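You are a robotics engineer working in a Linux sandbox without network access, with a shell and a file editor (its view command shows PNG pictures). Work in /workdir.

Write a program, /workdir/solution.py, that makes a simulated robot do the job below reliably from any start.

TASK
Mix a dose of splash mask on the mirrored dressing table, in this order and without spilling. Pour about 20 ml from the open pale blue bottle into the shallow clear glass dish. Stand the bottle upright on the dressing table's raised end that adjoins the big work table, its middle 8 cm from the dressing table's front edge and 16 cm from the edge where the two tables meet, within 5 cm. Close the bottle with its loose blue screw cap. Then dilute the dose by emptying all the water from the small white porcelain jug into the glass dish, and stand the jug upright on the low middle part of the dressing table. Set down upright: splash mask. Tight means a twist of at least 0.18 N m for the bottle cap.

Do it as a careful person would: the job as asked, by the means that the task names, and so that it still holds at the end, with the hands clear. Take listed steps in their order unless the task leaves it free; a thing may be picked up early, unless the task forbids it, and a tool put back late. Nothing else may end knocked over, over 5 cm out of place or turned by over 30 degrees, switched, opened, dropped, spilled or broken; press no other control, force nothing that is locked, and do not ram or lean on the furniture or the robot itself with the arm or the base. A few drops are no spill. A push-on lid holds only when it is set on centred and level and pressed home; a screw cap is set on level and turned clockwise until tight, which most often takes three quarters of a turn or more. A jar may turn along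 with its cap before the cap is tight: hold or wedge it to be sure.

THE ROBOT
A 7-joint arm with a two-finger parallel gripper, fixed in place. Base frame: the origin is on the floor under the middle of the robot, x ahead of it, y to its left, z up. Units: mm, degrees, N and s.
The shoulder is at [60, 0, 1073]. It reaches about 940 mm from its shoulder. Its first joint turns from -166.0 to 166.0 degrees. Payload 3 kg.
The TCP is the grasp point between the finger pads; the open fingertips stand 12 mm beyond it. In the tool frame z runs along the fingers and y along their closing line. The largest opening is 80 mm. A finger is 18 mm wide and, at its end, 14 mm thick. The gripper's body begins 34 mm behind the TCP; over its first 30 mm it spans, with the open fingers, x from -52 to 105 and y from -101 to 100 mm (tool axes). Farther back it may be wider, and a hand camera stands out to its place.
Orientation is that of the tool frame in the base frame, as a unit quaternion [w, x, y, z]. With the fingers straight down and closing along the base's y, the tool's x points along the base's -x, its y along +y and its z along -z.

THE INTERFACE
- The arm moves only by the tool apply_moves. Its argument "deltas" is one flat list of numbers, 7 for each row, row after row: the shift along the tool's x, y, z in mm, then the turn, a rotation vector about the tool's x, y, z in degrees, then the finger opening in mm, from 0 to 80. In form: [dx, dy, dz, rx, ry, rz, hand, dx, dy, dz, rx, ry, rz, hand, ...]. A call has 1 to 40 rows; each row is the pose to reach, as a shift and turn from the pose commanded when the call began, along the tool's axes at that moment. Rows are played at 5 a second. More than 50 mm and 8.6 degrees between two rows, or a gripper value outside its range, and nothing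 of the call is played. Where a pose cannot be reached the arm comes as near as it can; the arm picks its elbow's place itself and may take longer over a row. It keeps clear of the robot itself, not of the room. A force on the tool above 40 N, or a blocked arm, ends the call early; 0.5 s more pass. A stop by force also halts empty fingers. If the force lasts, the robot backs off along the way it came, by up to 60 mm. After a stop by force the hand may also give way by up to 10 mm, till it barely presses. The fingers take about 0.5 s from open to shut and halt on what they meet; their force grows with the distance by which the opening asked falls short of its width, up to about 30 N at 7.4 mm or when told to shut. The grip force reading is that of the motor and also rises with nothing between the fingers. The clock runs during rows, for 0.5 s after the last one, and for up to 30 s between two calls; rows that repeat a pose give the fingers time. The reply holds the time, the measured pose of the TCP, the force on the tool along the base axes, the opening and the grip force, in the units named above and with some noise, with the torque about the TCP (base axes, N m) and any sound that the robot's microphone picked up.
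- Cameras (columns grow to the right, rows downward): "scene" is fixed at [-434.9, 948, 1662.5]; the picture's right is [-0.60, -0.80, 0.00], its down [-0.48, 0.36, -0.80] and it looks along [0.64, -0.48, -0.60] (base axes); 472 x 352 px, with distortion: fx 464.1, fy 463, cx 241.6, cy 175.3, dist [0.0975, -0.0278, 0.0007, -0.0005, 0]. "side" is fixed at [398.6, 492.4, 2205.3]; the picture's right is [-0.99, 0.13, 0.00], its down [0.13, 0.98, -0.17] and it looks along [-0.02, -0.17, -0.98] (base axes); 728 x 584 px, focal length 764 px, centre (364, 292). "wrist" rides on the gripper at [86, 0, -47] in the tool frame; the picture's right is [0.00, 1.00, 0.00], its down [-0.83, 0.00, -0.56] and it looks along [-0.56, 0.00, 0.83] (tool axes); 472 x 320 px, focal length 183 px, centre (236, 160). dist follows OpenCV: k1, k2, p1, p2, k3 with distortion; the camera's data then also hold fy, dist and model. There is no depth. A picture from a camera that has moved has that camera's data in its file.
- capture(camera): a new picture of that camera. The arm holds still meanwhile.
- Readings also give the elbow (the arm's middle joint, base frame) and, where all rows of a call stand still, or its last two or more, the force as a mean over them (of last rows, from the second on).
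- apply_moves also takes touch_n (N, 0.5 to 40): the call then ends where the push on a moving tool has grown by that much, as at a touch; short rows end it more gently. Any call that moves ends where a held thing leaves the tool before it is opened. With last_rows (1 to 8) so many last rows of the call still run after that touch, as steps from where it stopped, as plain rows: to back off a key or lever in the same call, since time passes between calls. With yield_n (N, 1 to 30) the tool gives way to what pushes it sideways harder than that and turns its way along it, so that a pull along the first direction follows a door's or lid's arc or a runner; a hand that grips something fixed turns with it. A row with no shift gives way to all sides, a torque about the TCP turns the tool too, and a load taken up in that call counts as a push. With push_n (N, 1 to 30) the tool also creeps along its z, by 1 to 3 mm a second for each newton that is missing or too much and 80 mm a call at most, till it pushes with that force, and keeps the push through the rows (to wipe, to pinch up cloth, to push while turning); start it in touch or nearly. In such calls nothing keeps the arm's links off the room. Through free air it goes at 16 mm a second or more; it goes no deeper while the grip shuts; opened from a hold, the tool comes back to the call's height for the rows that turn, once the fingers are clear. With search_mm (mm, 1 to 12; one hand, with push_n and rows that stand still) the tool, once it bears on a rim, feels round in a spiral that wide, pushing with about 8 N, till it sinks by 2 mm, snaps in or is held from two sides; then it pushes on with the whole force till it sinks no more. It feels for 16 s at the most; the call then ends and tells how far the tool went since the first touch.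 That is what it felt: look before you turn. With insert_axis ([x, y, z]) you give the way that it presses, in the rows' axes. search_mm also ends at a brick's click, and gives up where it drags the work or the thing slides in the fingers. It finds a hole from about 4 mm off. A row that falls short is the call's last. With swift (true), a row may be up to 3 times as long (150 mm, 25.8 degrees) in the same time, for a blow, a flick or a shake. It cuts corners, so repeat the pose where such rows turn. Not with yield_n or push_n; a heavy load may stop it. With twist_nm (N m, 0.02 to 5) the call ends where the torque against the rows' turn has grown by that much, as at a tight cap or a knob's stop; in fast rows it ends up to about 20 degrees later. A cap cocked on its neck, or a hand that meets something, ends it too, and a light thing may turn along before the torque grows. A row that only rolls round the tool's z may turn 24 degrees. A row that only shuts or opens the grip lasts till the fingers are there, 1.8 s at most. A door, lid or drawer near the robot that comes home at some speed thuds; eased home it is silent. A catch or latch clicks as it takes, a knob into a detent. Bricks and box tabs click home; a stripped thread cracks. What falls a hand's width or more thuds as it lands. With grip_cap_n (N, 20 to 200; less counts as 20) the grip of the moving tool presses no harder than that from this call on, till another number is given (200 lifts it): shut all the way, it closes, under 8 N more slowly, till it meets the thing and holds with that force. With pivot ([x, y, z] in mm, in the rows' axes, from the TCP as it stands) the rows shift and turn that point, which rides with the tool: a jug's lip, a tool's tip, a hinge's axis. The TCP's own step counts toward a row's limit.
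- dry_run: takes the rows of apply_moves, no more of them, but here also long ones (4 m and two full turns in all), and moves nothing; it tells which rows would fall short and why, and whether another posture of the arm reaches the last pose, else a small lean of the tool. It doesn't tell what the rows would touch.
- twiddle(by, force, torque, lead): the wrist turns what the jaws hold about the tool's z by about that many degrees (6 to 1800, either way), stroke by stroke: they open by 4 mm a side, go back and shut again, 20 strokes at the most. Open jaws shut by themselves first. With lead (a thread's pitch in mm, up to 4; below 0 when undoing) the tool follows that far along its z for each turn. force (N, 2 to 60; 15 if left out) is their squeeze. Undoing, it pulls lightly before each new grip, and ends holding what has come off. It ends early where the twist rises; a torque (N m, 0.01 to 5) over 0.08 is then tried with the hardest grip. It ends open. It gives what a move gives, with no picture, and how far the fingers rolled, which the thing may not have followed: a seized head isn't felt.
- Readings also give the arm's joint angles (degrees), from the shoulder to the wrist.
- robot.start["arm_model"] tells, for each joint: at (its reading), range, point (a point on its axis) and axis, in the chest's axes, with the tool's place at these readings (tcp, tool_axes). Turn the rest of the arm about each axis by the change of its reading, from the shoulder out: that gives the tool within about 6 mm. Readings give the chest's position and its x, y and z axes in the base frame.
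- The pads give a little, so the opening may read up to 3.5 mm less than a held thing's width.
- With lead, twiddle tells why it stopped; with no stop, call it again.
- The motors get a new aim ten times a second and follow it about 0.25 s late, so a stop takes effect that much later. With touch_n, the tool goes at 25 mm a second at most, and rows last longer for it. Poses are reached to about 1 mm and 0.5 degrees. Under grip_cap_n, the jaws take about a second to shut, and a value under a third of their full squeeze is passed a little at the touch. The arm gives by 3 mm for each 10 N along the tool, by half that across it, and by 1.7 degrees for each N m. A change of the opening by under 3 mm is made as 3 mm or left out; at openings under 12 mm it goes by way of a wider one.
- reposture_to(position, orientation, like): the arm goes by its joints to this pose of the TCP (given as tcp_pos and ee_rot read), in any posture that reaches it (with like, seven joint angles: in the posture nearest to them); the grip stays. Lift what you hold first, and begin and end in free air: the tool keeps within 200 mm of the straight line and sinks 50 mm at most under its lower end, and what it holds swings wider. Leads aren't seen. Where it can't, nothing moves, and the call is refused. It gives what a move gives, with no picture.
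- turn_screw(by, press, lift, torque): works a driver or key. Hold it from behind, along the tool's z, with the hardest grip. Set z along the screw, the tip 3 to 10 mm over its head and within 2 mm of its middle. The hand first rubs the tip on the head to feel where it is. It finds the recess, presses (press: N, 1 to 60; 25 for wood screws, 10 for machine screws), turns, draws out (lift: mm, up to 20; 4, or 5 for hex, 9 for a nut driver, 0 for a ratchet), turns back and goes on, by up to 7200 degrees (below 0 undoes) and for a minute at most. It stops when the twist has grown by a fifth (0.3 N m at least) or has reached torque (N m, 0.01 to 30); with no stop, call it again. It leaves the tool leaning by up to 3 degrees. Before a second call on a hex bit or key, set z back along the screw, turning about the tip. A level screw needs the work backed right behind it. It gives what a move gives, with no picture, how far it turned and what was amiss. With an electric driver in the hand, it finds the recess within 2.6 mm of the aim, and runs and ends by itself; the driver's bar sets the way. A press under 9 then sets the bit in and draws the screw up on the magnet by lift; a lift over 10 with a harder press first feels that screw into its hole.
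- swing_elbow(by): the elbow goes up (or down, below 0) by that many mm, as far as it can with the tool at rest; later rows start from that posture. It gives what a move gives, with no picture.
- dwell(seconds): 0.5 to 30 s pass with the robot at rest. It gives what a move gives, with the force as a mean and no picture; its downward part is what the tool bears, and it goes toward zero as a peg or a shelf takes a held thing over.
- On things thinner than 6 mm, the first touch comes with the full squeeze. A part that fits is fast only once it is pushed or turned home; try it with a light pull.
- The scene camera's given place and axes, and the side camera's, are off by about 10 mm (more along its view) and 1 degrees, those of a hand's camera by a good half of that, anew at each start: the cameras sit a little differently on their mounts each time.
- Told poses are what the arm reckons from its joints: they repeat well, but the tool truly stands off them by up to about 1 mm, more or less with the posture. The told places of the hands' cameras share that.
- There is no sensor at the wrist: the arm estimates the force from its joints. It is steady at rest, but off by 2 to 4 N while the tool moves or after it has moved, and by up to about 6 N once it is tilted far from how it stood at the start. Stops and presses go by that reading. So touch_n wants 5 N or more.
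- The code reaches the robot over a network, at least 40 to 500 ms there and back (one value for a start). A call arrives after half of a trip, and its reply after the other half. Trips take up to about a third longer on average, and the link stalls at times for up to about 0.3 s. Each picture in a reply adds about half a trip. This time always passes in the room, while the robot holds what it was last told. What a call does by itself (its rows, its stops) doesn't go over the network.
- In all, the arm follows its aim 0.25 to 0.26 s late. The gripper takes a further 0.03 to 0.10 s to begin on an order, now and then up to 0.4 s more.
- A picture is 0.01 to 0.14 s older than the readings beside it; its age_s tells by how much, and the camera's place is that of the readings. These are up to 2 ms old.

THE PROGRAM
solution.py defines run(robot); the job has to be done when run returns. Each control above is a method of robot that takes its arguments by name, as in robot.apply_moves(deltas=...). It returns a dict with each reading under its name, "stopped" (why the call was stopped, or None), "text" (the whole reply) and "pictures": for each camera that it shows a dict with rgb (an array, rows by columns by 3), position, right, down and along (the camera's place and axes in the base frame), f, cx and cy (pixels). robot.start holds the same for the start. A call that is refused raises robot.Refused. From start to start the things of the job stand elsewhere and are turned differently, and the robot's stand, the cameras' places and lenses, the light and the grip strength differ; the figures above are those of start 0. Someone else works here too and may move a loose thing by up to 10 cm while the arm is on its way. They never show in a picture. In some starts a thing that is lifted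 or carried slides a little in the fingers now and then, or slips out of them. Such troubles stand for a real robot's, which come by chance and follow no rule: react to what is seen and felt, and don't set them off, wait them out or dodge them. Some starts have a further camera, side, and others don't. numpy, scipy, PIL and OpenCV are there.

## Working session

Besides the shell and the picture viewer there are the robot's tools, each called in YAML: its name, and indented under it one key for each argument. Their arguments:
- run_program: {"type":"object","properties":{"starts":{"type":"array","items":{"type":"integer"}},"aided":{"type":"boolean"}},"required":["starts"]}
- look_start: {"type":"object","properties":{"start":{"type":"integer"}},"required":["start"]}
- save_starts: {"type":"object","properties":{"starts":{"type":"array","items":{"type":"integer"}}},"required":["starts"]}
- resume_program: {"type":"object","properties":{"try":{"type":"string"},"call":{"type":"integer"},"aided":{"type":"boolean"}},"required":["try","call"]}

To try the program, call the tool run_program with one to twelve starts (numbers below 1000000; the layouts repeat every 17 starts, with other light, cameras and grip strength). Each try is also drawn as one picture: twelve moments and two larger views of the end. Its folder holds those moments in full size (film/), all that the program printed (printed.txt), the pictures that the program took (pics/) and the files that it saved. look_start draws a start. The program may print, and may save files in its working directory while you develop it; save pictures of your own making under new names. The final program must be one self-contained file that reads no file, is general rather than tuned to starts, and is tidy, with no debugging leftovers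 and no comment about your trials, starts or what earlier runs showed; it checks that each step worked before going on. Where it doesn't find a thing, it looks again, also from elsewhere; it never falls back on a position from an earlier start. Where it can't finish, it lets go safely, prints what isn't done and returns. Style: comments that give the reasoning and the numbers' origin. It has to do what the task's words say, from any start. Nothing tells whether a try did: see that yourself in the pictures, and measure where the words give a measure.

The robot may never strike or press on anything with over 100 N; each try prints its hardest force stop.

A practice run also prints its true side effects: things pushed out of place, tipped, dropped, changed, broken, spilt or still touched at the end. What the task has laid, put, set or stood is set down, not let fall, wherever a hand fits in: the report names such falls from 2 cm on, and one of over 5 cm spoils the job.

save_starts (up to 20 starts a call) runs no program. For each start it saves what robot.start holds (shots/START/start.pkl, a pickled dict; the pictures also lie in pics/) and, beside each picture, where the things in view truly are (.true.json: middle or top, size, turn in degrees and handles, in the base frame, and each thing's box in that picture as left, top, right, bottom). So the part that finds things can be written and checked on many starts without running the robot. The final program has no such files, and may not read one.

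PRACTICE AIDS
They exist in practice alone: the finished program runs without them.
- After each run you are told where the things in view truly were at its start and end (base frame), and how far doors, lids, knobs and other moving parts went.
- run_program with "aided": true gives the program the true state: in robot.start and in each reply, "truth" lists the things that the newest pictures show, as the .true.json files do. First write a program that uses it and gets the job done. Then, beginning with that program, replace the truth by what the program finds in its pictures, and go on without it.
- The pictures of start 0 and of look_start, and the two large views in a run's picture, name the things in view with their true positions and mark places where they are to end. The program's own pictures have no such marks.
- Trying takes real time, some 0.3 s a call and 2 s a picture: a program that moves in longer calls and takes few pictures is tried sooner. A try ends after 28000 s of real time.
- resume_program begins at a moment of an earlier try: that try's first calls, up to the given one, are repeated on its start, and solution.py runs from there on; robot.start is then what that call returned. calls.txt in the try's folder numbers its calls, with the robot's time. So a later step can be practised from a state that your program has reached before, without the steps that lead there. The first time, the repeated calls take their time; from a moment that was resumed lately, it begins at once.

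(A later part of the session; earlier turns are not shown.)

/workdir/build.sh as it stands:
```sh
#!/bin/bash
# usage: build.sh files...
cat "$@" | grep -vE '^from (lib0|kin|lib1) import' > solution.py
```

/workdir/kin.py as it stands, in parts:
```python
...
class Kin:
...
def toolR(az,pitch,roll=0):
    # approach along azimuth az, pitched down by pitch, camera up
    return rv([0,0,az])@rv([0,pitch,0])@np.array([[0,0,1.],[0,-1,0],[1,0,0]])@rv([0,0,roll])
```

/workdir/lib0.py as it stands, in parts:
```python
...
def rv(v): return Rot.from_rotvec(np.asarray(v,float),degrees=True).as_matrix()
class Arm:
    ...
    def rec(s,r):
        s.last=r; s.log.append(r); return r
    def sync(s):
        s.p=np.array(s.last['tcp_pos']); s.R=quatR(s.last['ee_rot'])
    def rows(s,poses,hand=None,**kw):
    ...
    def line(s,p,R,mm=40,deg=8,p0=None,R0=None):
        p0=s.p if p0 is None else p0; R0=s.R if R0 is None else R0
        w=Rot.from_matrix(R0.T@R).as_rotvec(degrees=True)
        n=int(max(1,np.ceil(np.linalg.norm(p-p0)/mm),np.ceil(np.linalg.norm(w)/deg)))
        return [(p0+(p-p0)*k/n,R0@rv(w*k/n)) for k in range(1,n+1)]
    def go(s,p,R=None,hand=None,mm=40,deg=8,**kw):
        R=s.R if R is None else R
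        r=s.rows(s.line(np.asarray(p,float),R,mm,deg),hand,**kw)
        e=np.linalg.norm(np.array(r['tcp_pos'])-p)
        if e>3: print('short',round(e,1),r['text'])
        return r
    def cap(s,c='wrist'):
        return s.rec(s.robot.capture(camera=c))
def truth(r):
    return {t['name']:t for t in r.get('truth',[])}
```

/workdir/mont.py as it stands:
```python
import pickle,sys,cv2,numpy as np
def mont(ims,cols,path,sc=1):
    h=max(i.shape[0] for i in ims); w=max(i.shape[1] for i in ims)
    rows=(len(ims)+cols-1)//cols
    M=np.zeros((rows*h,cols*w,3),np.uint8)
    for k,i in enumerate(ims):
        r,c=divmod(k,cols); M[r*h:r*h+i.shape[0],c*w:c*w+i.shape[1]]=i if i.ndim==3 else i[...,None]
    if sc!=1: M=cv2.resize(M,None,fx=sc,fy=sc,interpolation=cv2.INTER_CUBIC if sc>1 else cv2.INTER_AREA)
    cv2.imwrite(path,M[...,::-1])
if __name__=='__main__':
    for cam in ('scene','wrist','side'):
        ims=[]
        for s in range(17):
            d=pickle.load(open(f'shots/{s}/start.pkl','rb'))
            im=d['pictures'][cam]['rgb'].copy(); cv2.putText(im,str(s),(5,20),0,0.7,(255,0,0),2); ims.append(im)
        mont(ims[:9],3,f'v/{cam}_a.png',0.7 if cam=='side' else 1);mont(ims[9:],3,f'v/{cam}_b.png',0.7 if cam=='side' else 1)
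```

View /workdir/v/a.png

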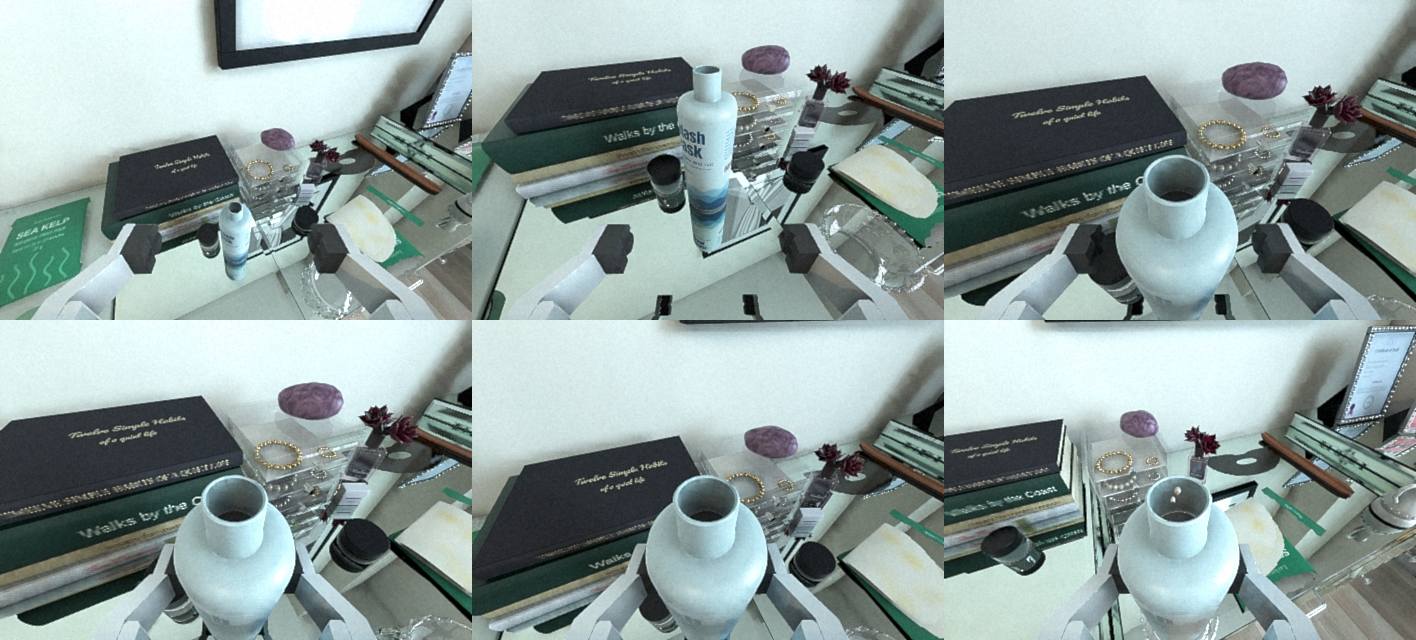

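View /workdir/v/b.png

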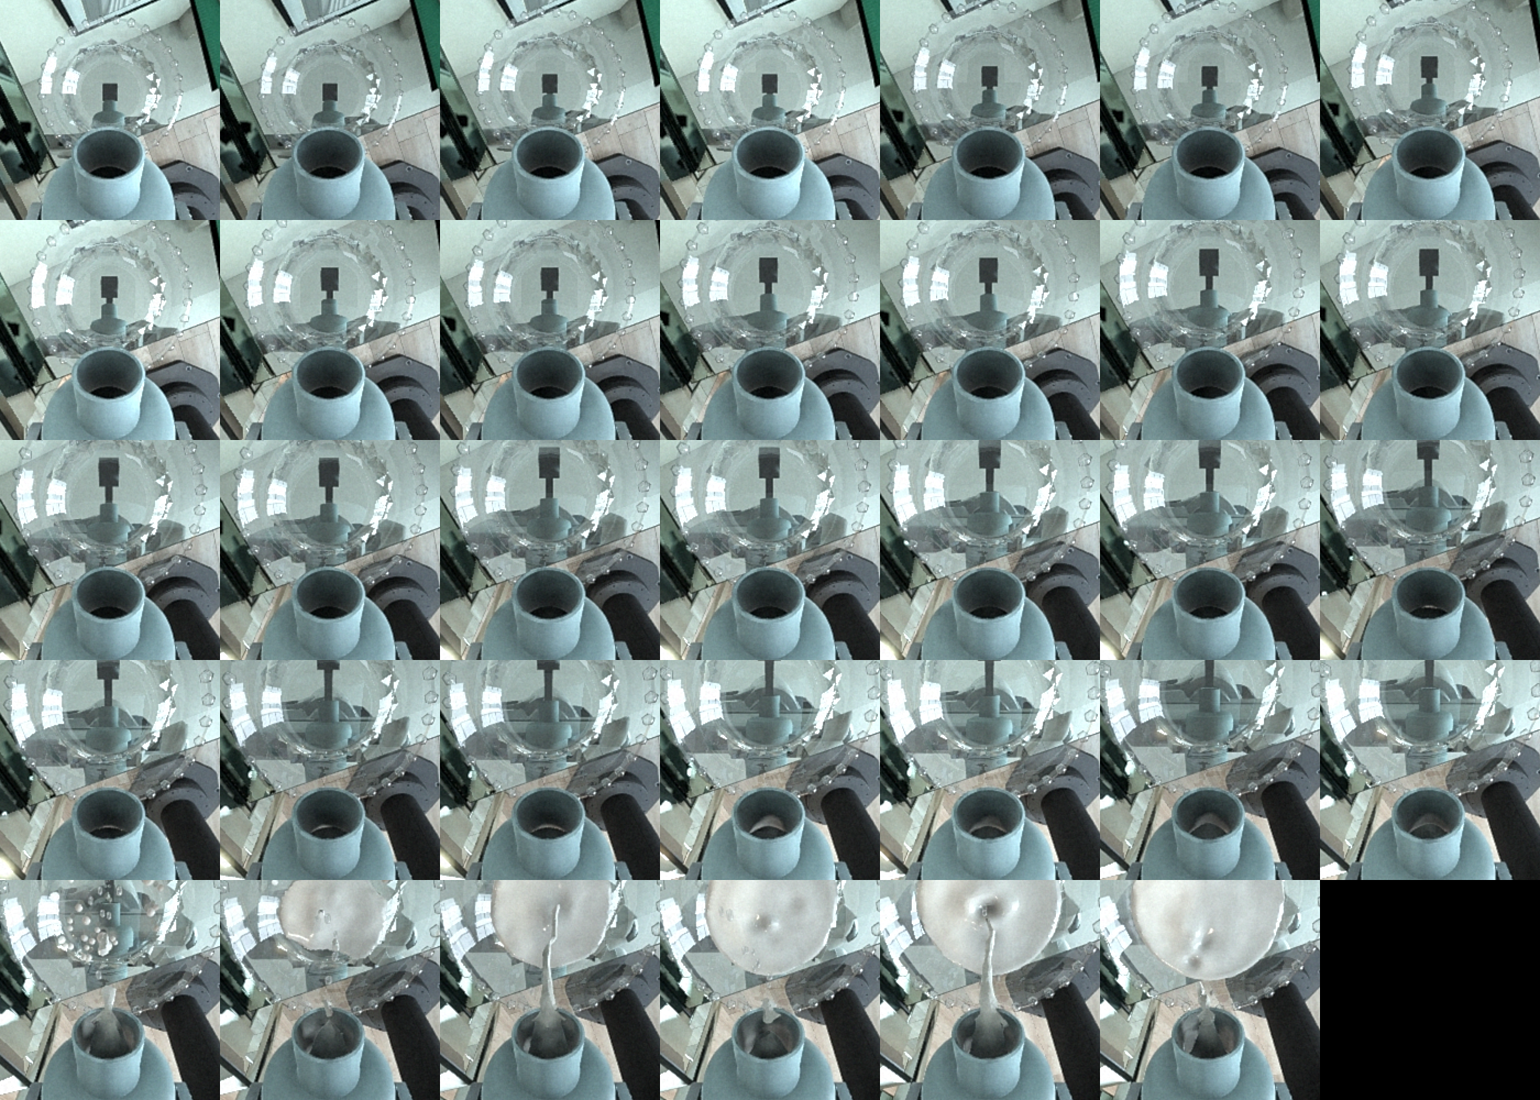

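```bash
cd /workdir; python3 -c "
import cv2,glob
from mont import mont
L=lambda n:cv2.imread('runs/005_start4/pics/'+n+'.png')[...,::-1]
up=lambda i,s:cv2.resize(i,None,fx=s,fy=s,interpolation=cv2.INTER_CUBIC)
mont([up(L('101_wrist'),1.6),up(L('002_scene')[0:200,120:400],2.6),up(L('102_scene')[0:200,120:400],2.6),up(L('003_side')[330:584,300:650],2)],2,'v/a.png',1)"
```

```text
(no output)
```

View /workdir/v/a.png

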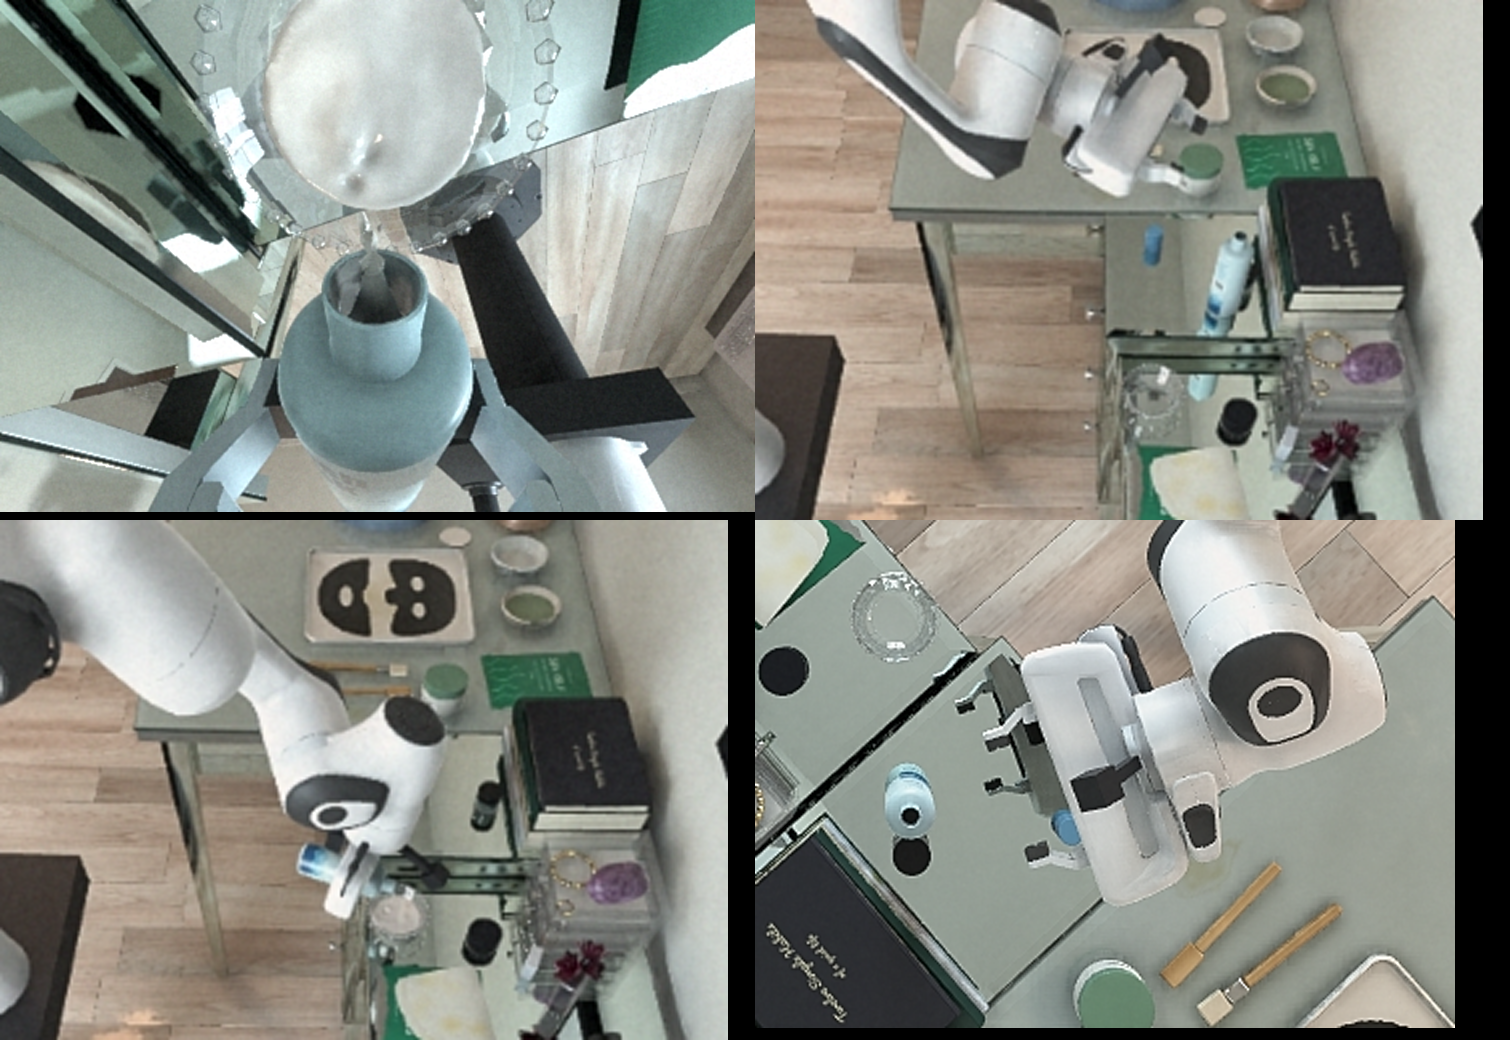

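```bash
cd /workdir; cat > lib1.py <<'E'
def brief(r): return ' '.join(f"{k}={r[k]}" for k in ('clock','tcp_pos','force','ft_torque','opening','grasp_force','joint angles') if k in r)+' '+str(r['stopped'])
E
cat > e3.py <<'E'
def run(robot):
    print(robot.start.keys())
    a=Arm.__new__(Arm); a.robot=robot; a.log=[]; a.hand=0; a.last=robot.dwell(seconds=0.5); a.sync()
    d=np.array([632,94,770.])
    az=-22; R=toolR(az,10); f=rv([0,0,az])@[1,0,0]
    lip=R.T@(np.array([0,0,54.])+f*9)
    side=rv([0,0,az])@[0,1,0]
    def pose(t,h,off=(0,0,0)):
        Q=rv(side*t)@R
        return np.array([d[0],d[1],h])+off-f*8-Q@lip,Q
    off=np.array([0,-290,0.])
    a.go(*pose(0,994,off),mm=20)
    for t,h in ((20,960),(40,900),(55,860),(80,830),(88,830)):
        print(t,brief(a.go(*pose(t,h,off),mm=15,deg=3)))
    a.go(*pose(93,830,off),deg=1); a.rec(robot.dwell(seconds=5)); a.cap()
    a.go(*pose(70,840,off),deg=3);a.cap()
    pickle.dump(a.log,open('log.pkl','wb'))
E
./build.sh lib0.py kin.py lib1.py e3.py; tail -12 runs/005_start4/calls.txt
```

```text
83 87.0 s capture
84 88.4 s apply_moves
85 88.5 s capture
86 90.8 s dwell
87 90.9 s capture
88 91.2 s capture
89 91.4 s capture
90 93.2 s apply_moves
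91 94.4 s apply_moves
92 95.9 s apply_moves
93 98.4 s apply_moves
94 98.5 s capture
```

resume_program:
  try: "runs/005_start4"
  call: 94
  aided: true

```text
start 4: the program ran to its end; ended at 121 s after 12 calls; force stops 0; side effects: splash bottle tipped; splash bottle is still touched; picture: runs/006_start4/film.png
truly, at the start (base frame, mm): splash mask bottle middle [735.0, 230.0, 867.0], turned -150.0 degrees; crystal dish middle [632.0, 94.0, 770.0], turned -158.0 degrees; dressing table book end top [650.0, 300.0, 800.0], turned 180.0 degrees; small porcelain jug middle [629.0, -320.0, 795.0], turned -108.0 degrees; dressing table top top [760.0, -130.0, 754.0], turned 180.0 degrees; bottle cap middle [640.0, 350.0, 815.0], turned 180.0 degrees; bamboo stirrer middle [591.0, 510.0, 803.0], turned 3.0 degrees; mask brush middle [580.0, 565.0, 804.0], turned -4.0 degrees; jar lid middle [715.0, 490.0, 839.0], turned -90.0 degrees; clay mask jar middle [715.0, 490.0, 821.0], turned -90.0 degrees; jar lid middle [766.0, 268.0, 829.0], turned -90.0 degrees; small glass jar middle [766.0, 268.0, 816.0], turned -90.0 degrees
truly, at the end (base frame, mm): splash mask bottle middle [603.0, -121.0, 828.0], turned -143.0 degrees; crystal dish middle [632.0, 94.0, 770.0], turned -158.0 degrees; dressing table book end top [650.0, 300.0, 800.0], turned 180.0 degrees; small porcelain jug middle [629.0, -320.0, 795.0], turned -108.0 degrees; dressing table top top [760.0, -130.0, 754.0], turned 180.0 degrees; torn mask sachet middle [670.0, -45.0, 758.0], its own corners [[740.0, -110.0, 757.0], [744.0, 15.0, 757.0], [603.0, 19.0, 760.0], [597.0, -105.0, 759.0]], 100% lying open; torn-off sachet strip middle [707.0, -164.0, 754.0], its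 own corners [[754.0, -144.0, 754.0], [649.0, -162.0, 754.0], [647.0, -185.0, 754.0], [770.0, -163.0, 754.0]], 100% lying open; used backing paper middle [694.0, -49.0, 763.0], its own corners [[631.0, -7.0, 764.0], [645.0, -5.0, 764.0], [683.0, -101.0, 765.0], [668.0, -103.0, 761.0]], 58% lying open; dressing table wide drawer middle [719.0, -127.0, 662.0], slid to 0.0 (shut 0.0, open 257.0); jar lid middle [749.0, 60.0, 774.0], turned -90.0 degrees; black jar middle [749.0, 60.0, 766.0], turned -90.0 degrees; flower stopper middle [841.0, -34.0, 851.0], turned -128.0 degrees; floss case lid middle [808.0, 17.0, 783.0], turned to -0.0 degrees (shut 0.0, open 115.0); dental floss case middle [808.0, 17.0, 767.0], turned -112.0 degrees; perfume bottle middle [844.0, -33.0, 795.0], turned -128.0 degrees; lower mask half middle [861.0, -179.0, 755.0], its own corners [[825.0, -121.0, 755.0], [814.0, -228.0, 755.0], [889.0, -289.0, 755.0], [912.0, -77.0, 755.0]], 100% lying open
truly, parts that move: book cover turns from 0 (shut) to 175 (open) degrees: -0 at the start, -0 to -0 on the way, -0 at the end; dressing table top left drawer slides from 0 (shut) to 273 (open) mm: 0 at the start, 0 to 0 on the way, 0 at the end; jewelry box top drawer slides from 0 (shut) to 95 (open) mm: 0 at the start, 0 to 0 on the way, 0 at the end; floss case lid turns from 0 (shut) to 115 (open) degrees: -0 at the start, -0 to -0 on the way, -0 at the end; dressing table wide drawer slides from 0 (shut) to 257 (open) mm: 0 at the start, 0 to 0 on the way, 0 at the end
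 opening=40.9 grasp_force=20.0 joint angles=[1.6, 24.1, -15.7, 120.6, -159.6, 5.0, -9.2] None
short 63.5 clock: 110.4
tcp_pos: [610.0, -123.6, 847.8]
ee_rot: [0.03, 0.971, -0.193, 0.14]
force: [0.3, 0.6, -0.9]
ft_torque: [-0.01, 0.21, 0.22]
opening: 40.7
grasp_force: 20.6
joint angles: [10.0, 40.2, -31.5, 98.8, -148.1, -32.5, -15.0]
elbow: [321.1, 1.9, 1269.0]
joints allow a turn about the tool's z of: [130.0, -200.0]
chest position: [0.1, 0.1, 1073.1]
chest axes: [[1.0, 0.0, -0.0001], [0.0, 1.0, 0.0], [0.0001, 0.0, 1.0]]
80 clock=110.4 tcp_pos=[610.0, -123.6, 847.8] force=[0.3, 0.6, -0.9] ft_torque=[-0.01, 0.21, 0.22] opening=40.7 grasp_force=20.6 joint angles=[10.0, 40.2, -31.5, 98.8, -148.1, -32.5, -15.0] None
short 60.7 clock: 111.5
tcp_pos: [607.8, -123.3, 848.2]
ee_rot: [0.025, 0.973, -0.193, 0.126]
force: [2.1, 0.8, -0.7]
ft_torque: [-0.04, 0.26, 0.18]
opening: 40.7
grasp_force: 20.2
joint angles: [1.3, 38.8, -18.8, 96.2, -163.2, -33.0, -2.6]
elbow: [319.2, -21.1, 1270.9]
out of reach, approached as far as the arm can: row 2 (row 2: joint 5, 6 at its end (1 is at the shoulder); short by 4.0 mm and 4.0 degrees)
joints allow a turn about the tool's z of: [120.0, -200.0]
chest position: [0.1, 0.1, 1073.1]
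chest axes: [[1.0, 0.0, -0.0001], [0.0, 1.0, 0.0], [0.0001, 0.0, 1.0]]
88 clock=111.5 tcp_pos=[607.8, -123.3, 848.2] force=[2.1, 0.8, -0.7] ft_torque=[-0.04, 0.26, 0.18] opening=40.7 grasp_force=20.2 joint angles=[1.3, 38.8, -18.8, 96.2, -163.2, -33.0, -2.6] None
short 59.7 clock: 112.8
tcp_pos: [605.7, -122.2, 848.1]
ee_rot: [0.024, 0.973, -0.193, 0.127]
force: [2.6, 0.9, -0.1]
ft_torque: [-0.06, 0.46, 0.07]
opening: 40.7
grasp_force: 20.6
joint angles: [1.5, 38.4, -18.9, 96.8, -163.1, -32.7, -2.7]
elbow: [317.9, -20.0, 1271.9]
out of reach, approached as far as the arm can: row 3 (row 3: joint 5, 6 at its end (1 is at the shoulder); short by 4.0 mm and 3.0 degrees)
joints allow a turn about the tool's z of: [120.0, -200.0]
chest position: [-0.0, 0.1, 1073.1]
chest axes: [[1.0, 0.0, 0.0], [0.0, 1.0, 0.0], [0.0, 0.0, 1.0]]
short 60.9 clock: 120.9
tcp_pos: [610.6, -124.4, 838.5]
ee_rot: [0.06, 0.928, -0.184, 0.318]
force: [0.2, 0.6, -1.1]
ft_torque: [-0.26, 0.22, 0.03]
opening: 40.7
grasp_force: 21.0
joint angles: [-6.4, 26.4, -9.1, 119.0, -152.9, 2.7, -18.3]
elbow: [269.9, -36.8, 1320.0]
joints allow a turn about the tool's z of: [230.0, -200.0]
chest position: [-0.1, 0.1, 1073.1]
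chest axes: [[1.0, 0.0, 0.0001], [0.0, 1.0, 0.0], [-0.0001, 0.0, 1.0]]
```

```bash
cd /workdir; sed -i 's/az=-22; R=toolR/az=-55; R=toolR/; s/print(t,brief(a.go(\*pose(t,h,off),mm=15,deg=3)))/a.go(*pose(t,h,off),mm=25,deg=5)/' e3.py; sed -i "s/if e>3: print('short',round(e,1),r\['text'\])/if e>3: print('short',round(e,1),r['joint angles'])/" lib0.py; ./build.sh lib0.py kin.py lib1.py e3.py
```

```text
(no output)
```

resume_program:
  try: "runs/005_start4"
  call: 94

```text
start 4: the program ran to its end; ended at 121 s after 12 calls; force stops 0; side effects: splash bottle tipped; spilled 19 ml or g; splash bottle is still touched; something was spilt; picture: runs/007_start4/film.png
truly, at the start (base frame, mm): splash mask bottle middle [735.0, 230.0, 867.0], turned -150.0 degrees; crystal dish middle [632.0, 94.0, 770.0], turned -158.0 degrees; dressing table book end top [650.0, 300.0, 800.0], turned 180.0 degrees; small porcelain jug middle [629.0, -320.0, 795.0], turned -108.0 degrees; dressing table top top [760.0, -130.0, 754.0], turned 180.0 degrees; bottle cap middle [640.0, 350.0, 815.0], turned 180.0 degrees; bamboo stirrer middle [591.0, 510.0, 803.0], turned 3.0 degrees; mask brush middle [580.0, 565.0, 804.0], turned -4.0 degrees; jar lid middle [715.0, 490.0, 839.0], turned -90.0 degrees; clay mask jar middle [715.0, 490.0, 821.0], turned -90.0 degrees; jar lid middle [766.0, 268.0, 829.0], turned -90.0 degrees; small glass jar middle [766.0, 268.0, 816.0], turned -90.0 degrees
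truly, at the end (base frame, mm): splash mask bottle middle [589.0, -135.0, 824.0], turned -160.0 degrees; crystal dish middle [632.0, 94.0, 770.0], turned -158.0 degrees; dressing table book end top [650.0, 300.0, 800.0], turned 180.0 degrees; small porcelain jug middle [629.0, -320.0, 795.0], turned -108.0 degrees; dressing table top top [760.0, -130.0, 754.0], turned 180.0 degrees; torn-off sachet strip middle [707.0, -164.0, 754.0], its own corners [[754.0, -144.0, 754.0], [649.0, -162.0, 754.0], [647.0, -185.0, 754.0], [770.0, -163.0, 754.0]], 100% lying open; torn mask sachet middle [670.0, -45.0, 758.0], its own corners [[740.0, -110.0, 757.0], [744.0, 15.0, 757.0], [603.0, 19.0, 760.0], [597.0, -105.0, 759.0]], 100% lying open; used backing paper middle [694.0, -49.0, 763.0], its own corners [[631.0, -7.0, 764.0], [645.0, -5.0, 764.0], [683.0, -101.0, 765.0], [668.0, -103.0, 761.0]], 58% lying open; dressing table wide drawer middle [719.0, -127.0, 662.0], slid to 0.0 (shut 0.0, open 257.0); jar lid middle [749.0, 60.0, 774.0], turned -90.0 degrees; black jar middle [749.0, 60.0, 766.0], turned -90.0 degrees; flower stopper middle [841.0, -34.0, 851.0], turned -128.0 degrees; floss case lid middle [808.0, 17.0, 783.0], turned to -0.0 degrees (shut 0.0, open 115.0); perfume bottle middle [844.0, -33.0, 795.0], turned -128.0 degrees; wooden incense holder middle [812.0, -297.0, 763.0], turned -177.0 degrees; lower mask half middle [861.0, -179.0, 755.0], its own corners [[825.0, -121.0, 755.0], [814.0, -228.0, 755.0], [889.0, -289.0, 755.0], [912.0, -77.0, 755.0]], 100% lying open
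truly, parts that move: floss case lid turns from 0 (shut) to 115 (open) degrees: -0 at the start, -0 to -0 on the way, -0 at the end; dressing table wide drawer slides from 0 (shut) to 257 (open) mm: 0 at the start, 0 to 0 on the way, 0 at the end
dict_keys(['stopped', 'text', 'clock', 'tcp_pos', 'ee_rot', 'force', 'ft_torque', 'opening', 'grasp_force', 'joint angles', 'elbow', 'chest position', 'chest axes', 'taken', 'pictures', 'arm_model'])
```

```bash
cd /workdir; cat > e4.py <<'E'
def run(robot):
    a=Arm(robot); T=truth(robot.start); K=Kin(robot.start)
    b=np.array(T['splash mask bottle']['centre']); c=np.array(T['bottle cap']['centre'])
    def down(az): return rv([0,0,az])@np.diag([-1.,1,-1])
    def st(tag):
        r=a.cap(); t=truth(r); print(tag,[(t[k]['centre'],t[k]['yaw'],t[k]['tilt'],t[k]['foot_top_z']) for k in ('splash mask bottle','bottle cap') if k in t])
    a.go([c[0],c[1],960],down(0)); a.go([c[0],c[1],819],hand=50)
    print(brief(a.rows([(a.p,a.R)],hand=0)))
    a.go([c[0],c[1],1000]); st('lift')
    a.go([b[0],b[1],1000],down(90)); a.go([b[0],b[1],958]); st('over')
    r=a.go([b[0],b[1],915],mm=2,touch_n=6); print(r['text']); a.sync(); st('on')
    for k in range(9):
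        r=a.rows(a.line(a.p,a.R@rv([0,0,30]),deg=10),push_n=10); print(brief(r), [l for l in r['text'].split('\n')[11:]]); a.sync(); st(k)
    a.rows([(a.p,a.R)],hand=50); a.go(a.p+[0,0,60]); st('end')
    pickle.dump(a.log,open('log.pkl','wb'))
E
./build.sh lib0.py kin.py lib1.py e4.py
```

```text
(no output)
```

run_program:
  starts: [4]
  aided: true

```text
start 4: the program ran to its end; ended at 31 s after 31 calls; force stops 1, the hardest at 40 N; side effects: none; picture: runs/008_start4/film.png
truly, at the start (base frame, mm): splash mask bottle middle [735.0, 230.0, 867.0], turned -150.0 degrees; crystal dish middle [632.0, 94.0, 770.0], turned -158.0 degrees; dressing table book end top [650.0, 300.0, 800.0], turned 180.0 degrees; small porcelain jug middle [629.0, -320.0, 795.0], turned -108.0 degrees; dressing table top top [760.0, -130.0, 754.0], turned 180.0 degrees; bottle cap middle [640.0, 350.0, 815.0], turned 180.0 degrees; bamboo stirrer middle [591.0, 510.0, 803.0], turned 3.0 degrees; mask brush middle [580.0, 565.0, 804.0], turned -4.0 degrees; jar lid middle [715.0, 490.0, 839.0], turned -90.0 degrees; clay mask jar middle [715.0, 490.0, 821.0], turned -90.0 degrees; jar lid middle [766.0, 268.0, 829.0], turned -90.0 degrees; small glass jar middle [766.0, 268.0, 816.0], turned -90.0 degrees
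truly, at the end (base frame, mm): splash mask bottle middle [734.0, 236.0, 867.0], turned -158.0 degrees; crystal dish middle [632.0, 94.0, 770.0], turned -158.0 degrees; dressing table book end top [650.0, 300.0, 800.0], turned 180.0 degrees; small porcelain jug middle [629.0, -320.0, 795.0], turned -108.0 degrees; dressing table top top [760.0, -130.0, 754.0], turned 180.0 degrees; bottle cap middle [734.0, 236.0, 934.0], turned 52.0 degrees; jar lid middle [766.0, 268.0, 829.0], turned -90.0 degrees; small glass jar middle [766.0, 268.0, 816.0], turned -90.0 degrees; book cover middle [888.0, 289.0, 886.0], turned to -0.0 degrees (shut 0.0, open 175.0); black hardback book middle [886.0, 289.0, 878.0], turned 180.0 degrees; green hardback book middle [886.0, 303.0, 852.0], turned -180.0 degrees; gold bead bracelet middle [859.0, 123.0, 839.0], turned -140.0 degrees; beige paperback book middle [887.0, 304.0, 825.0], turned 179.0 degrees; white paperback book middle [882.0, 306.0, 809.0], turned -179.0 degrees; purple stone middle [892.0, 67.0, 888.0], turned -156.0 degrees; gold beaded ring middle [840.0, 62.0, 837.0], turned 180.0 degrees
truly, parts that move: book cover turns from 0 (shut) to 175 (open) degrees: -0 at the start, -0 to -0 on the way, -0 at the end; dressing table top left drawer slides from 0 (shut) to 273 (open) mm: 0 at the start, 0 to 0 on the way, 0 at the end; jewelry box top drawer slides from 0 (shut) to 95 (open) mm: 0 at the start, 0 to 0 on the way, 0 at the end
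torque=[-0.12, 0.12, 0.07] opening=24.8 grasp_force=20.7 joint angles=[32.5, 38.3, -17.5, 84.3, 12.3, 59.3, 72.4] None ['chest axes: [[1.0, 0.0, 0.0001], [0.0, 1.0, 0.0001], [-0.0001, -0.0001, 1.0]]']
4 [([736.0, 231.0, 867.0], -158.0, 0, [800.0, 934.0]), ([736.0, 231.0, 935.0], 120.0, 0, [920.0, 950.0])]
clock=24.1 tcp_pos=[735.9, 230.5, 938.7] force=[0.2, -0.2, 9.1] ft_torque=[0.02, 0.25, 0.2] opening=24.8 grasp_force=20.5 joint angles=[36.2, 39.0, -22.3, 84.5, 15.9, 59.5, 100.3] None ['chest axes: [[1.0, 0.0, 0.0002], [0.0, 1.0, 0.0001], [-0.0002, -0.0001, 1.0]]']
5 [([736.0, 231.0, 867.0], -159.0, 0, [800.0, 934.0]), ([736.0, 231.0, 935.0], 90.0, 0, [920.0, 950.0])]
clock=25.8 tcp_pos=[736.3, 231.2, 938.5] force=[1.1, 0.0, 9.1] ft_torque=[-0.08, 0.37, 0.16] opening=24.8 grasp_force=20.9 joint angles=[53.1, 47.8, -47.2, 82.7, 36.7, 65.5, 120.0] None ['chest axes: [[1.0, 0.0001, 0.0002], [-0.0001, 1.0, 0.0001], [-0.0002, -0.0001, 1.0]]']
6 [([736.0, 231.0, 867.0], -159.0, 0, [800.0, 934.0]), ([736.0, 231.0, 935.0], 60.0, 0, [919.0, 950.0])]
STOP stopped in row 3: the force on the tool passed its limit at 40 N (the readings are from after the stop); the commanded pose is now the measured one
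clock=27.2 tcp_pos=[731.3, 229.5, 932.8] force=[0.4, -0.3, -1.4] ft_torque=[-0.12, 0.23, 0.17] opening=24.6 grasp_force=21.0 joint angles=[63.2, 61.3, -67.9, 81.7, 57.9, 76.3, 120.0] stopped in row 3: the force on the tool passed its limit at 40 N (the readings are from after the stop); the commanded pose is now the measured one ['chest position: [-0.0, 0.1, 1073.1]', 'chest axes: [[1.0, 0.0001, 0.0], [-0.0001, 1.0, 0.0], [0.0, 0.0, 1.0]]', 'stops so far: 1, the hardest at 40 N', 'stopped in row 3: the force on the tool passed its limit at 40 N (the readings are from after the stop); the commanded pose is now the measured one']
7 [([733.0, 233.0, 871.0], -158.0, 2, [802.0, 939.0]), ([732.0, 230.0, 938.0], 52.0, 3, [922.0, 954.0])]
clock=28.3 tcp_pos=[731.4, 229.4, 933.7] force=[0.9, -0.8, -0.8] ft_torque=[-0.06, 0.23, 0.05] opening=24.6 grasp_force=20.9 joint angles=[63.3, 61.3, -68.0, 81.7, 57.9, 76.3, 119.9] None ['chest position: [-0.0, 0.1, 1073.1]', 'chest axes: [[1.0, 0.0, 0.0], [0.0, 1.0, 0.0], [0.0, 0.0, 1.0]]', 'stops so far: 1, the hardest at 40 N']
8 [([733.0, 233.0, 870.0], -158.0, 2, [802.0, 939.0]), ([732.0, 230.0, 938.0], 52.0, 2, [922.0, 953.0])]
end [([734.0, 236.0, 867.0], -158.0, 0, [800.0, 934.0]), ([734.0, 236.0, 934.0], 52.0, 0, [919.0, 949.0])]
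```

```bash
cd /workdir; head -22 runs/008*/printed.txt | cut -c1-300
```

```text
clock=6.3 tcp_pos=[640.2, 350.3, 819.5] force=[0.2, 0.1, 0.2] ft_torque=[-0.06, 0.31, 0.21] opening=24.8 grasp_force=20.9 joint angles=[33.2, 41.4, -2.3, 96.4, 2.3, 42.2, 29.8] None
lift [([735.0, 230.0, 867.0], -150.0, 0, [800.0, 934.0]), ([640.0, 350.0, 996.0], 180.0, 0, [981.0, 1012.0])]
over [([735.0, 230.0, 867.0], -150.0, 0, [800.0, 934.0]), ([735.0, 231.0, 954.0], -90.0, 0, [939.0, 969.0])]
STOP stopped in row 6: the force on the tool changed by as much as was asked; the commanded pose now lies on the row's line, as far along as the tool got
short 37.7 [13.7, 36.2, 6.6, 83.9, -4.6, 60.2, -68.4]
clock: 14.7
tcp_pos: [735.6, 231.1, 952.7]
ee_rot: [-0.001, -0.706, 0.708, -0.001]
force: [-0.2, 0.6, 2.3]
ft_torque: [0.08, 0.19, 0.21]
opening: 24.8
grasp_force: 21.0
joint angles: [13.7, 36.2, 6.6, 83.9, -4.6, 60.2, -68.4]
elbow: [302.8, 68.9, 1280.0]
joints allow a turn about the tool's z of: [200.0, -150.0]
chest position: [-0.0, 0.1, 1073.1]
chest axes: [[1.0, 0.0, 0.0], [0.0, 1.0, 0.0], [0.0, 0.0, 1.0]]
stopped in row 6: the force on the tool changed by as much as was asked; the commanded pose now lies on the row's line, as far along as the tool got
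on [([736.0, 230.0, 867.0], -150.0, 0, [800.0, 934.0]), ([736.0, 231.0, 949.0], -90.0, 0, [934.0, 964.0])]
clock=16.1 tcp_pos=[735.7, 230.2, 953.0] force=[0.5, -0.7, 8.1] ft_torque=[0.09, 0.11, 0.12] opening=24.8 grasp_force=21.0 joint angles=[17.3, 35.9, 2.0, 84.1, -1.3, 60.0, -40.8] None ['chest axes: [[1.0, 0.0, 0.0002], [0.0, 1.0, 0.0001], [-0.0002, -0.0001, 1.0]]']
0 [([735.0, 231.0, 867.0], -150.0, 1, [800.0, 935.0]), ([736.0, 231.0, 949.0], -120.0, 0, [934.0, 964.0])]
clock=17.7 tcp_pos=[735.2, 230.2, 942.7] force=[0.4, 0.5, 1.2] ft_torque=[-0.29, 0.47, 0.13] opening=24.8 grasp_force=21.2 joint angles=[21.1, 36.4, -2.9, 85.0, 2.0, 58.5, -12.2] None ['chest axes: [[1.0, 0.0, 0.0], [0.0, 1.0, 0.0], [0.0, 0.0, 1.0]]']
```

```bash
cd /workdir; sed -n 22,29p runs/008*/printed.txt | cut -c1-150; python3 -c "
import cv2,glob
from mont import mont
f=sorted(glob.glob('runs/008_start4/pics/*wrist.png'))
ims=[cv2.imread(x)[...,::-1][100:,116:356] for x in f]
mont(ims[1:9],4,'v/a.png',1.5)"
```

```text
clock=17.7 tcp_pos=[735.2, 230.2, 942.7] force=[0.4, 0.5, 1.2] ft_torque=[-0.29, 0.47, 0.13] opening=24.8 grasp_force=21.2 joint angles=[21.1, 36.4, -
1 [([735.0, 230.0, 867.0], -150.0, 0, [800.0, 934.0]), ([735.0, 230.0, 939.0], -150.0, 0, [924.0, 954.0])]
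clock=19.2 tcp_pos=[736.1, 230.5, 940.1] force=[0.9, -0.2, 7.4] ft_torque=[-0.1, 0.17, 0.19] opening=24.8 grasp_force=20.8 joint angles=[25.0, 37.0, -
2 [([736.0, 231.0, 867.0], -158.0, 0, [800.0, 934.0]), ([736.0, 231.0, 936.0], 180.0, 0, [921.0, 951.0])]
clock=20.7 tcp_pos=[736.2, 230.6, 939.7] force=[0.8, 0.1, 7.8] ft_torque=[-0.08, 0.26, 0.06] opening=24.8 grasp_force=21.7 joint angles=[28.7, 37.6, -
3 [([736.0, 231.0, 867.0], -158.0, 0, [800.0, 934.0]), ([736.0, 231.0, 935.0], 150.0, 0, [920.0, 950.0])]
clock=22.4 tcp_pos=[736.2, 230.6, 939.0] force=[1.1, 0.1, 7.9] ft_torque=[-0.12, 0.12, 0.07] opening=24.8 grasp_force=20.7 joint angles=[32.5, 38.3, -
4 [([736.0, 231.0, 867.0], -158.0, 0, [800.0, 934.0]), ([736.0, 231.0, 935.0], 120.0, 0, [920.0, 950.0])]
```

View /workdir/v/a.png

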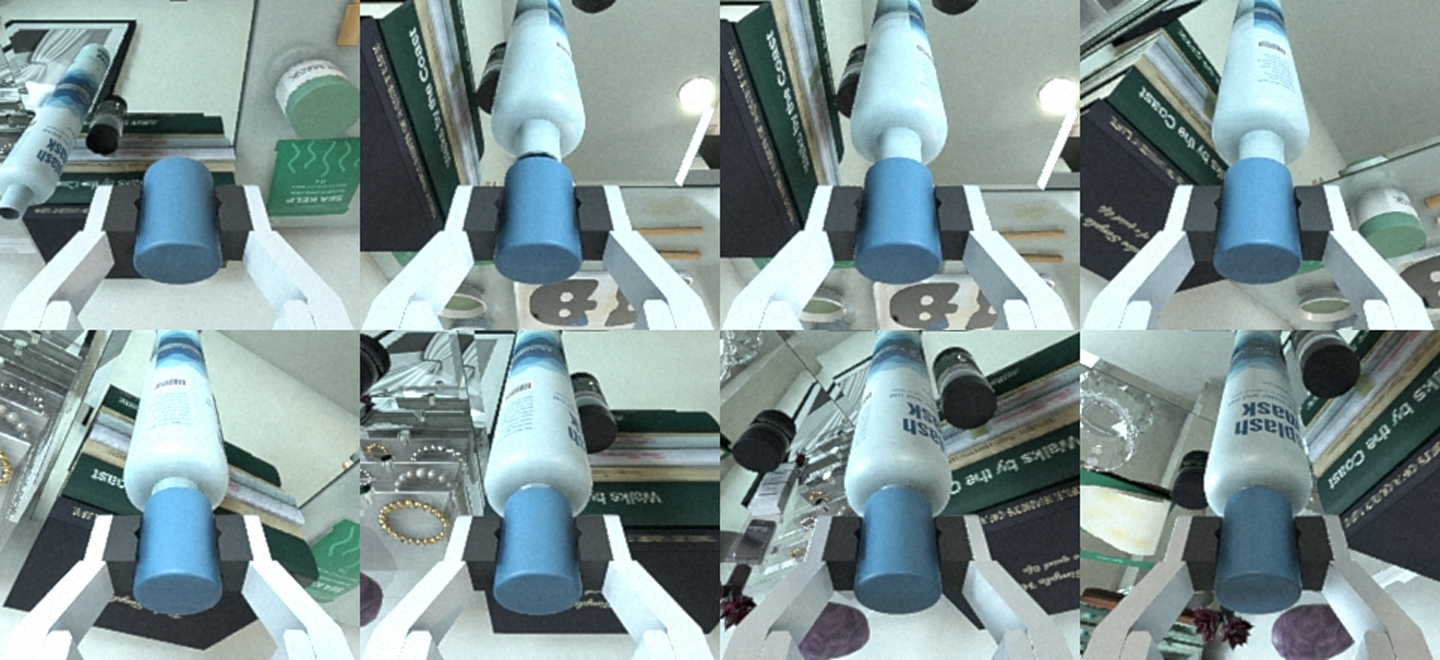

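```bash
cd /workdir; cat > e5.py <<'E'
def run(robot):
    a=Arm.__new__(Arm); a.robot=robot; a.log=[]; a.hand=50; a.last=robot.dwell(seconds=0.5); a.sync()
    def down(az): return rv([0,0,az])@np.diag([-1.,1,-1])
    def st(tag):
        r=a.cap(); t=truth(r); print(tag,[(t[k]['centre'],t[k]['yaw'],t[k]['tilt']) for k in ('splash mask bottle','bottle cap') if k in t])
    def b2(r): return f"{r['tcp_pos']} F{r['force']} Tz{r['ft_torque'][2]} q7 {r['joint angles'][6]} {r['stopped']}"
    a.go([734,236,1000]); a.go(a.p,down(30)); a.go(a.p,down(179)); print(b2(a.go([734,236,938]))); 
    a.rows([(a.p,a.R)],hand=0); st('held')
    for k in range(12):
        r=a.rows(a.line(a.p,a.R@rv([0,0,20]),deg=5),push_n=16); print(b2(r)); a.sync(); st(k)
    a.rows([(a.p,a.R)],hand=50); a.go(a.p+[0,0,60]); st('end')
    pickle.dump(a.log,open('log.pkl','wb'))
E
./build.sh lib0.py kin.py lib1.py e5.py
```

```text
(no output)
```

resume_program:
  try: "runs/008_start4"
  call: 31
  aided: true

```text
start 4: the program ran to its end; ended at 69 s after 34 calls; force stops 1, the hardest at 40 N; side effects: none; picture: runs/009_start4/film.png
truly, at the start (base frame, mm): splash mask bottle middle [735.0, 230.0, 867.0], turned -150.0 degrees; crystal dish middle [632.0, 94.0, 770.0], turned -158.0 degrees; dressing table book end top [650.0, 300.0, 800.0], turned 180.0 degrees; small porcelain jug middle [629.0, -320.0, 795.0], turned -108.0 degrees; dressing table top top [760.0, -130.0, 754.0], turned 180.0 degrees; bottle cap middle [640.0, 350.0, 815.0], turned 180.0 degrees; bamboo stirrer middle [591.0, 510.0, 803.0], turned 3.0 degrees; mask brush middle [580.0, 565.0, 804.0], turned -4.0 degrees; jar lid middle [715.0, 490.0, 839.0], turned -90.0 degrees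; clay mask jar middle [715.0, 490.0, 821.0], turned -90.0 degrees; jar lid middle [766.0, 268.0, 829.0], turned -90.0 degrees; small glass jar middle [766.0, 268.0, 816.0], turned -90.0 degrees
truly, at the end (base frame, mm): splash mask bottle middle [736.0, 237.0, 867.0], turned 156.0 degrees; crystal dish middle [632.0, 94.0, 770.0], turned -158.0 degrees; dressing table book end top [650.0, 300.0, 800.0], turned 180.0 degrees; small porcelain jug middle [629.0, -320.0, 795.0], turned -108.0 degrees; dressing table top top [760.0, -130.0, 754.0], turned 180.0 degrees; bottle cap middle [736.0, 237.0, 932.0], turned 172.0 degrees; jar lid middle [766.0, 268.0, 829.0], turned -90.0 degrees; small glass jar middle [766.0, 268.0, 816.0], turned -90.0 degrees; book cover middle [888.0, 289.0, 886.0], turned to -0.0 degrees (shut 0.0, open 175.0); black hardback book middle [886.0, 289.0, 878.0], turned 180.0 degrees; green hardback book middle [886.0, 303.0, 852.0], turned -180.0 degrees; gold bead bracelet middle [859.0, 123.0, 839.0], turned -140.0 degrees; beige paperback book middle [887.0, 304.0, 825.0], turned 179.0 degrees; white paperback book middle [882.0, 306.0, 809.0], turned -179.0 degrees; pearl bracelet middle [859.0, 123.0, 805.0], turned -160.0 degrees; jewelry box top drawer middle [884.0, 100.0, 837.0], slid to 0.0 (shut 0.0, open 95.0)
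truly, parts that move: book cover turns from 0 (shut) to 175 (open) degrees: -0 at the start, -0 to -0 on the way, -0 at the end; dressing table top left drawer slides from 0 (shut) to 273 (open) mm: 0 at the start, 0 to 0 on the way, 0 at the end; jewelry box top drawer slides from 0 (shut) to 95 (open) mm: 0 at the start, 0 to 0 on the way, 0 at the end
[734.4, 236.0, 937.7] F[0.9, 0.5, 1.3] Tz0.08 q7 -181.0 None
held [([734.0, 236.0, 867.0], -158.0, 0), ([734.0, 237.0, 934.0], 52.0, 0)]
[734.3, 235.9, 937.4] F[-0.8, -0.1, 15.4] Tz0.04 q7 -161.8 None
0 [([734.0, 236.0, 867.0], -159.0, 0), ([734.0, 236.0, 934.0], 32.0, 0)]
[734.5, 235.7, 937.2] F[-1.0, -1.1, 16.6] Tz0.21 q7 -142.4 None
1 [([734.0, 236.0, 867.0], -160.0, 0), ([734.0, 236.0, 934.0], 12.0, 0)]
[734.7, 235.9, 936.9] F[-0.5, -0.1, 14.8] Tz0.27 q7 -122.9 None
2 [([734.0, 237.0, 867.0], -160.0, 0), ([734.0, 237.0, 934.0], -8.0, 0)]
[734.5, 235.8, 936.6] F[-1.6, -0.5, 17.1] Tz0.18 q7 -103.6 None
3 [([734.0, 237.0, 867.0], -160.0, 0), ([734.0, 237.0, 933.0], -28.0, 0)]
[734.9, 235.7, 936.4] F[-2.5, 0.3, 16.8] Tz0.2 q7 -84.0 None
4 [([734.0, 237.0, 867.0], -160.0, 0), ([735.0, 237.0, 933.0], -48.0, 0)]
[734.4, 236.3, 936.2] F[-0.4, -1.2, 14.7] Tz0.24 q7 -64.4 None
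5 [([734.0, 237.0, 867.0], -161.0, 0), ([735.0, 237.0, 933.0], -68.0, 0)]
[734.6, 236.3, 936.0] F[-0.8, -1.7, 15.5] Tz0.13 q7 -44.9 None
6 [([735.0, 237.0, 867.0], -161.0, 0), ([735.0, 237.0, 933.0], -88.0, 0)]
[734.5, 236.4, 935.7] F[-0.9, 0.5, 13.9] Tz0.16 q7 -25.3 None
7 [([735.0, 237.0, 867.0], -161.0, 0), ([735.0, 237.0, 933.0], -108.0, 0)]
[735.0, 236.5, 935.5] F[0.4, 0.3, 14.6] Tz0.09 q7 -5.8 None
8 [([735.0, 237.0, 867.0], -161.0, 0), ([735.0, 237.0, 932.0], -128.0, 1)]
[735.1, 237.1, 935.3] F[0.0, 1.2, 16.8] Tz0.12 q7 13.6 None
9 [([736.0, 237.0, 867.0], -166.0, 0), ([736.0, 237.0, 932.0], -148.0, 0)]
[735.3, 236.2, 935.1] F[-0.5, -1.9, 15.8] Tz-0.01 q7 33.3 None
10 [([736.0, 236.0, 867.0], 176.0, 0), ([736.0, 236.0, 932.0], -168.0, 0)]
[735.7, 236.6, 935.1] F[2.1, -0.6, 16.6] Tz0.1 q7 53.1 None
11 [([736.0, 236.0, 867.0], 156.0, 0), ([736.0, 236.0, 932.0], 172.0, 0)]
short 9.8 [63.5, 58.5, -70.2, 78.5, 54.7, 79.9, 54.7]
end [([736.0, 237.0, 867.0], 156.0, 0), ([736.0, 237.0, 932.0], 172.0, 0)]
```

```bash
cd /workdir; tail -3 runs/009*/calls.txt; cat > e6.py <<'E'
def run(robot):
    a=Arm.__new__(Arm); a.robot=robot; a.log=[]; a.hand=50; a.last=robot.dwell(seconds=0.5); a.sync()
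    def down(az): return rv([0,0,az])@np.diag([-1.,1,-1])
    def st(tag):
        r=a.cap(); t=truth(r); b,c=t['splash mask bottle'],t['bottle cap']; print(tag,b['centre'],b['yaw'],c['centre'],c['yaw'],'rel',(c['yaw']-b['yaw'])%360,b['tilt']); return c['centre']
    def b2(r): return f"{r['tcp_pos']} F{r['force']} Tz{r['ft_torque'][2]} q7 {r['joint angles'][6]} {r['stopped']}"
    c=[736,237]
    for push in (0,16,23,30):
        a.go([c[0],c[1],1000]); a.go(a.p,down(30)); a.go(a.p,down(179))
        if push:
            a.go([c[0],c[1],936]); a.rows([(a.p,a.R)],hand=0)
            r=a.rows([(a.p,a.R)]*8,push_n=push); a.sync(); print(b2(r)); st('held')
        tz=[];fz=[]
        for k in range(20):
            r=a.rows(a.line(a.p,a.R@rv([0,0,10]),deg=5),**({'push_n':push} if push else {})); a.sync(); tz.append(r['ft_torque'][2]); fz.append(r['force'][2])
        print(push,'tz',np.mean(tz[2:]).round(3),np.std(tz[2:]).round(3),'fz',np.mean(fz).round(1),tz); print(b2(r))
        if push: c=st('after'); a.go(a.p+[0,0,0.3*push]); a.rows([(a.p,a.R)],hand=50)
    a.go(a.p+[0,0,60]); st('end')
    pickle.dump(a.log,open('log.pkl','wb'))
E
./build.sh lib0.py kin.py lib1.py e6.py
```

```text
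63 67.7 s apply_moves
64 68.8 s apply_moves
65 69.0 s capture
```

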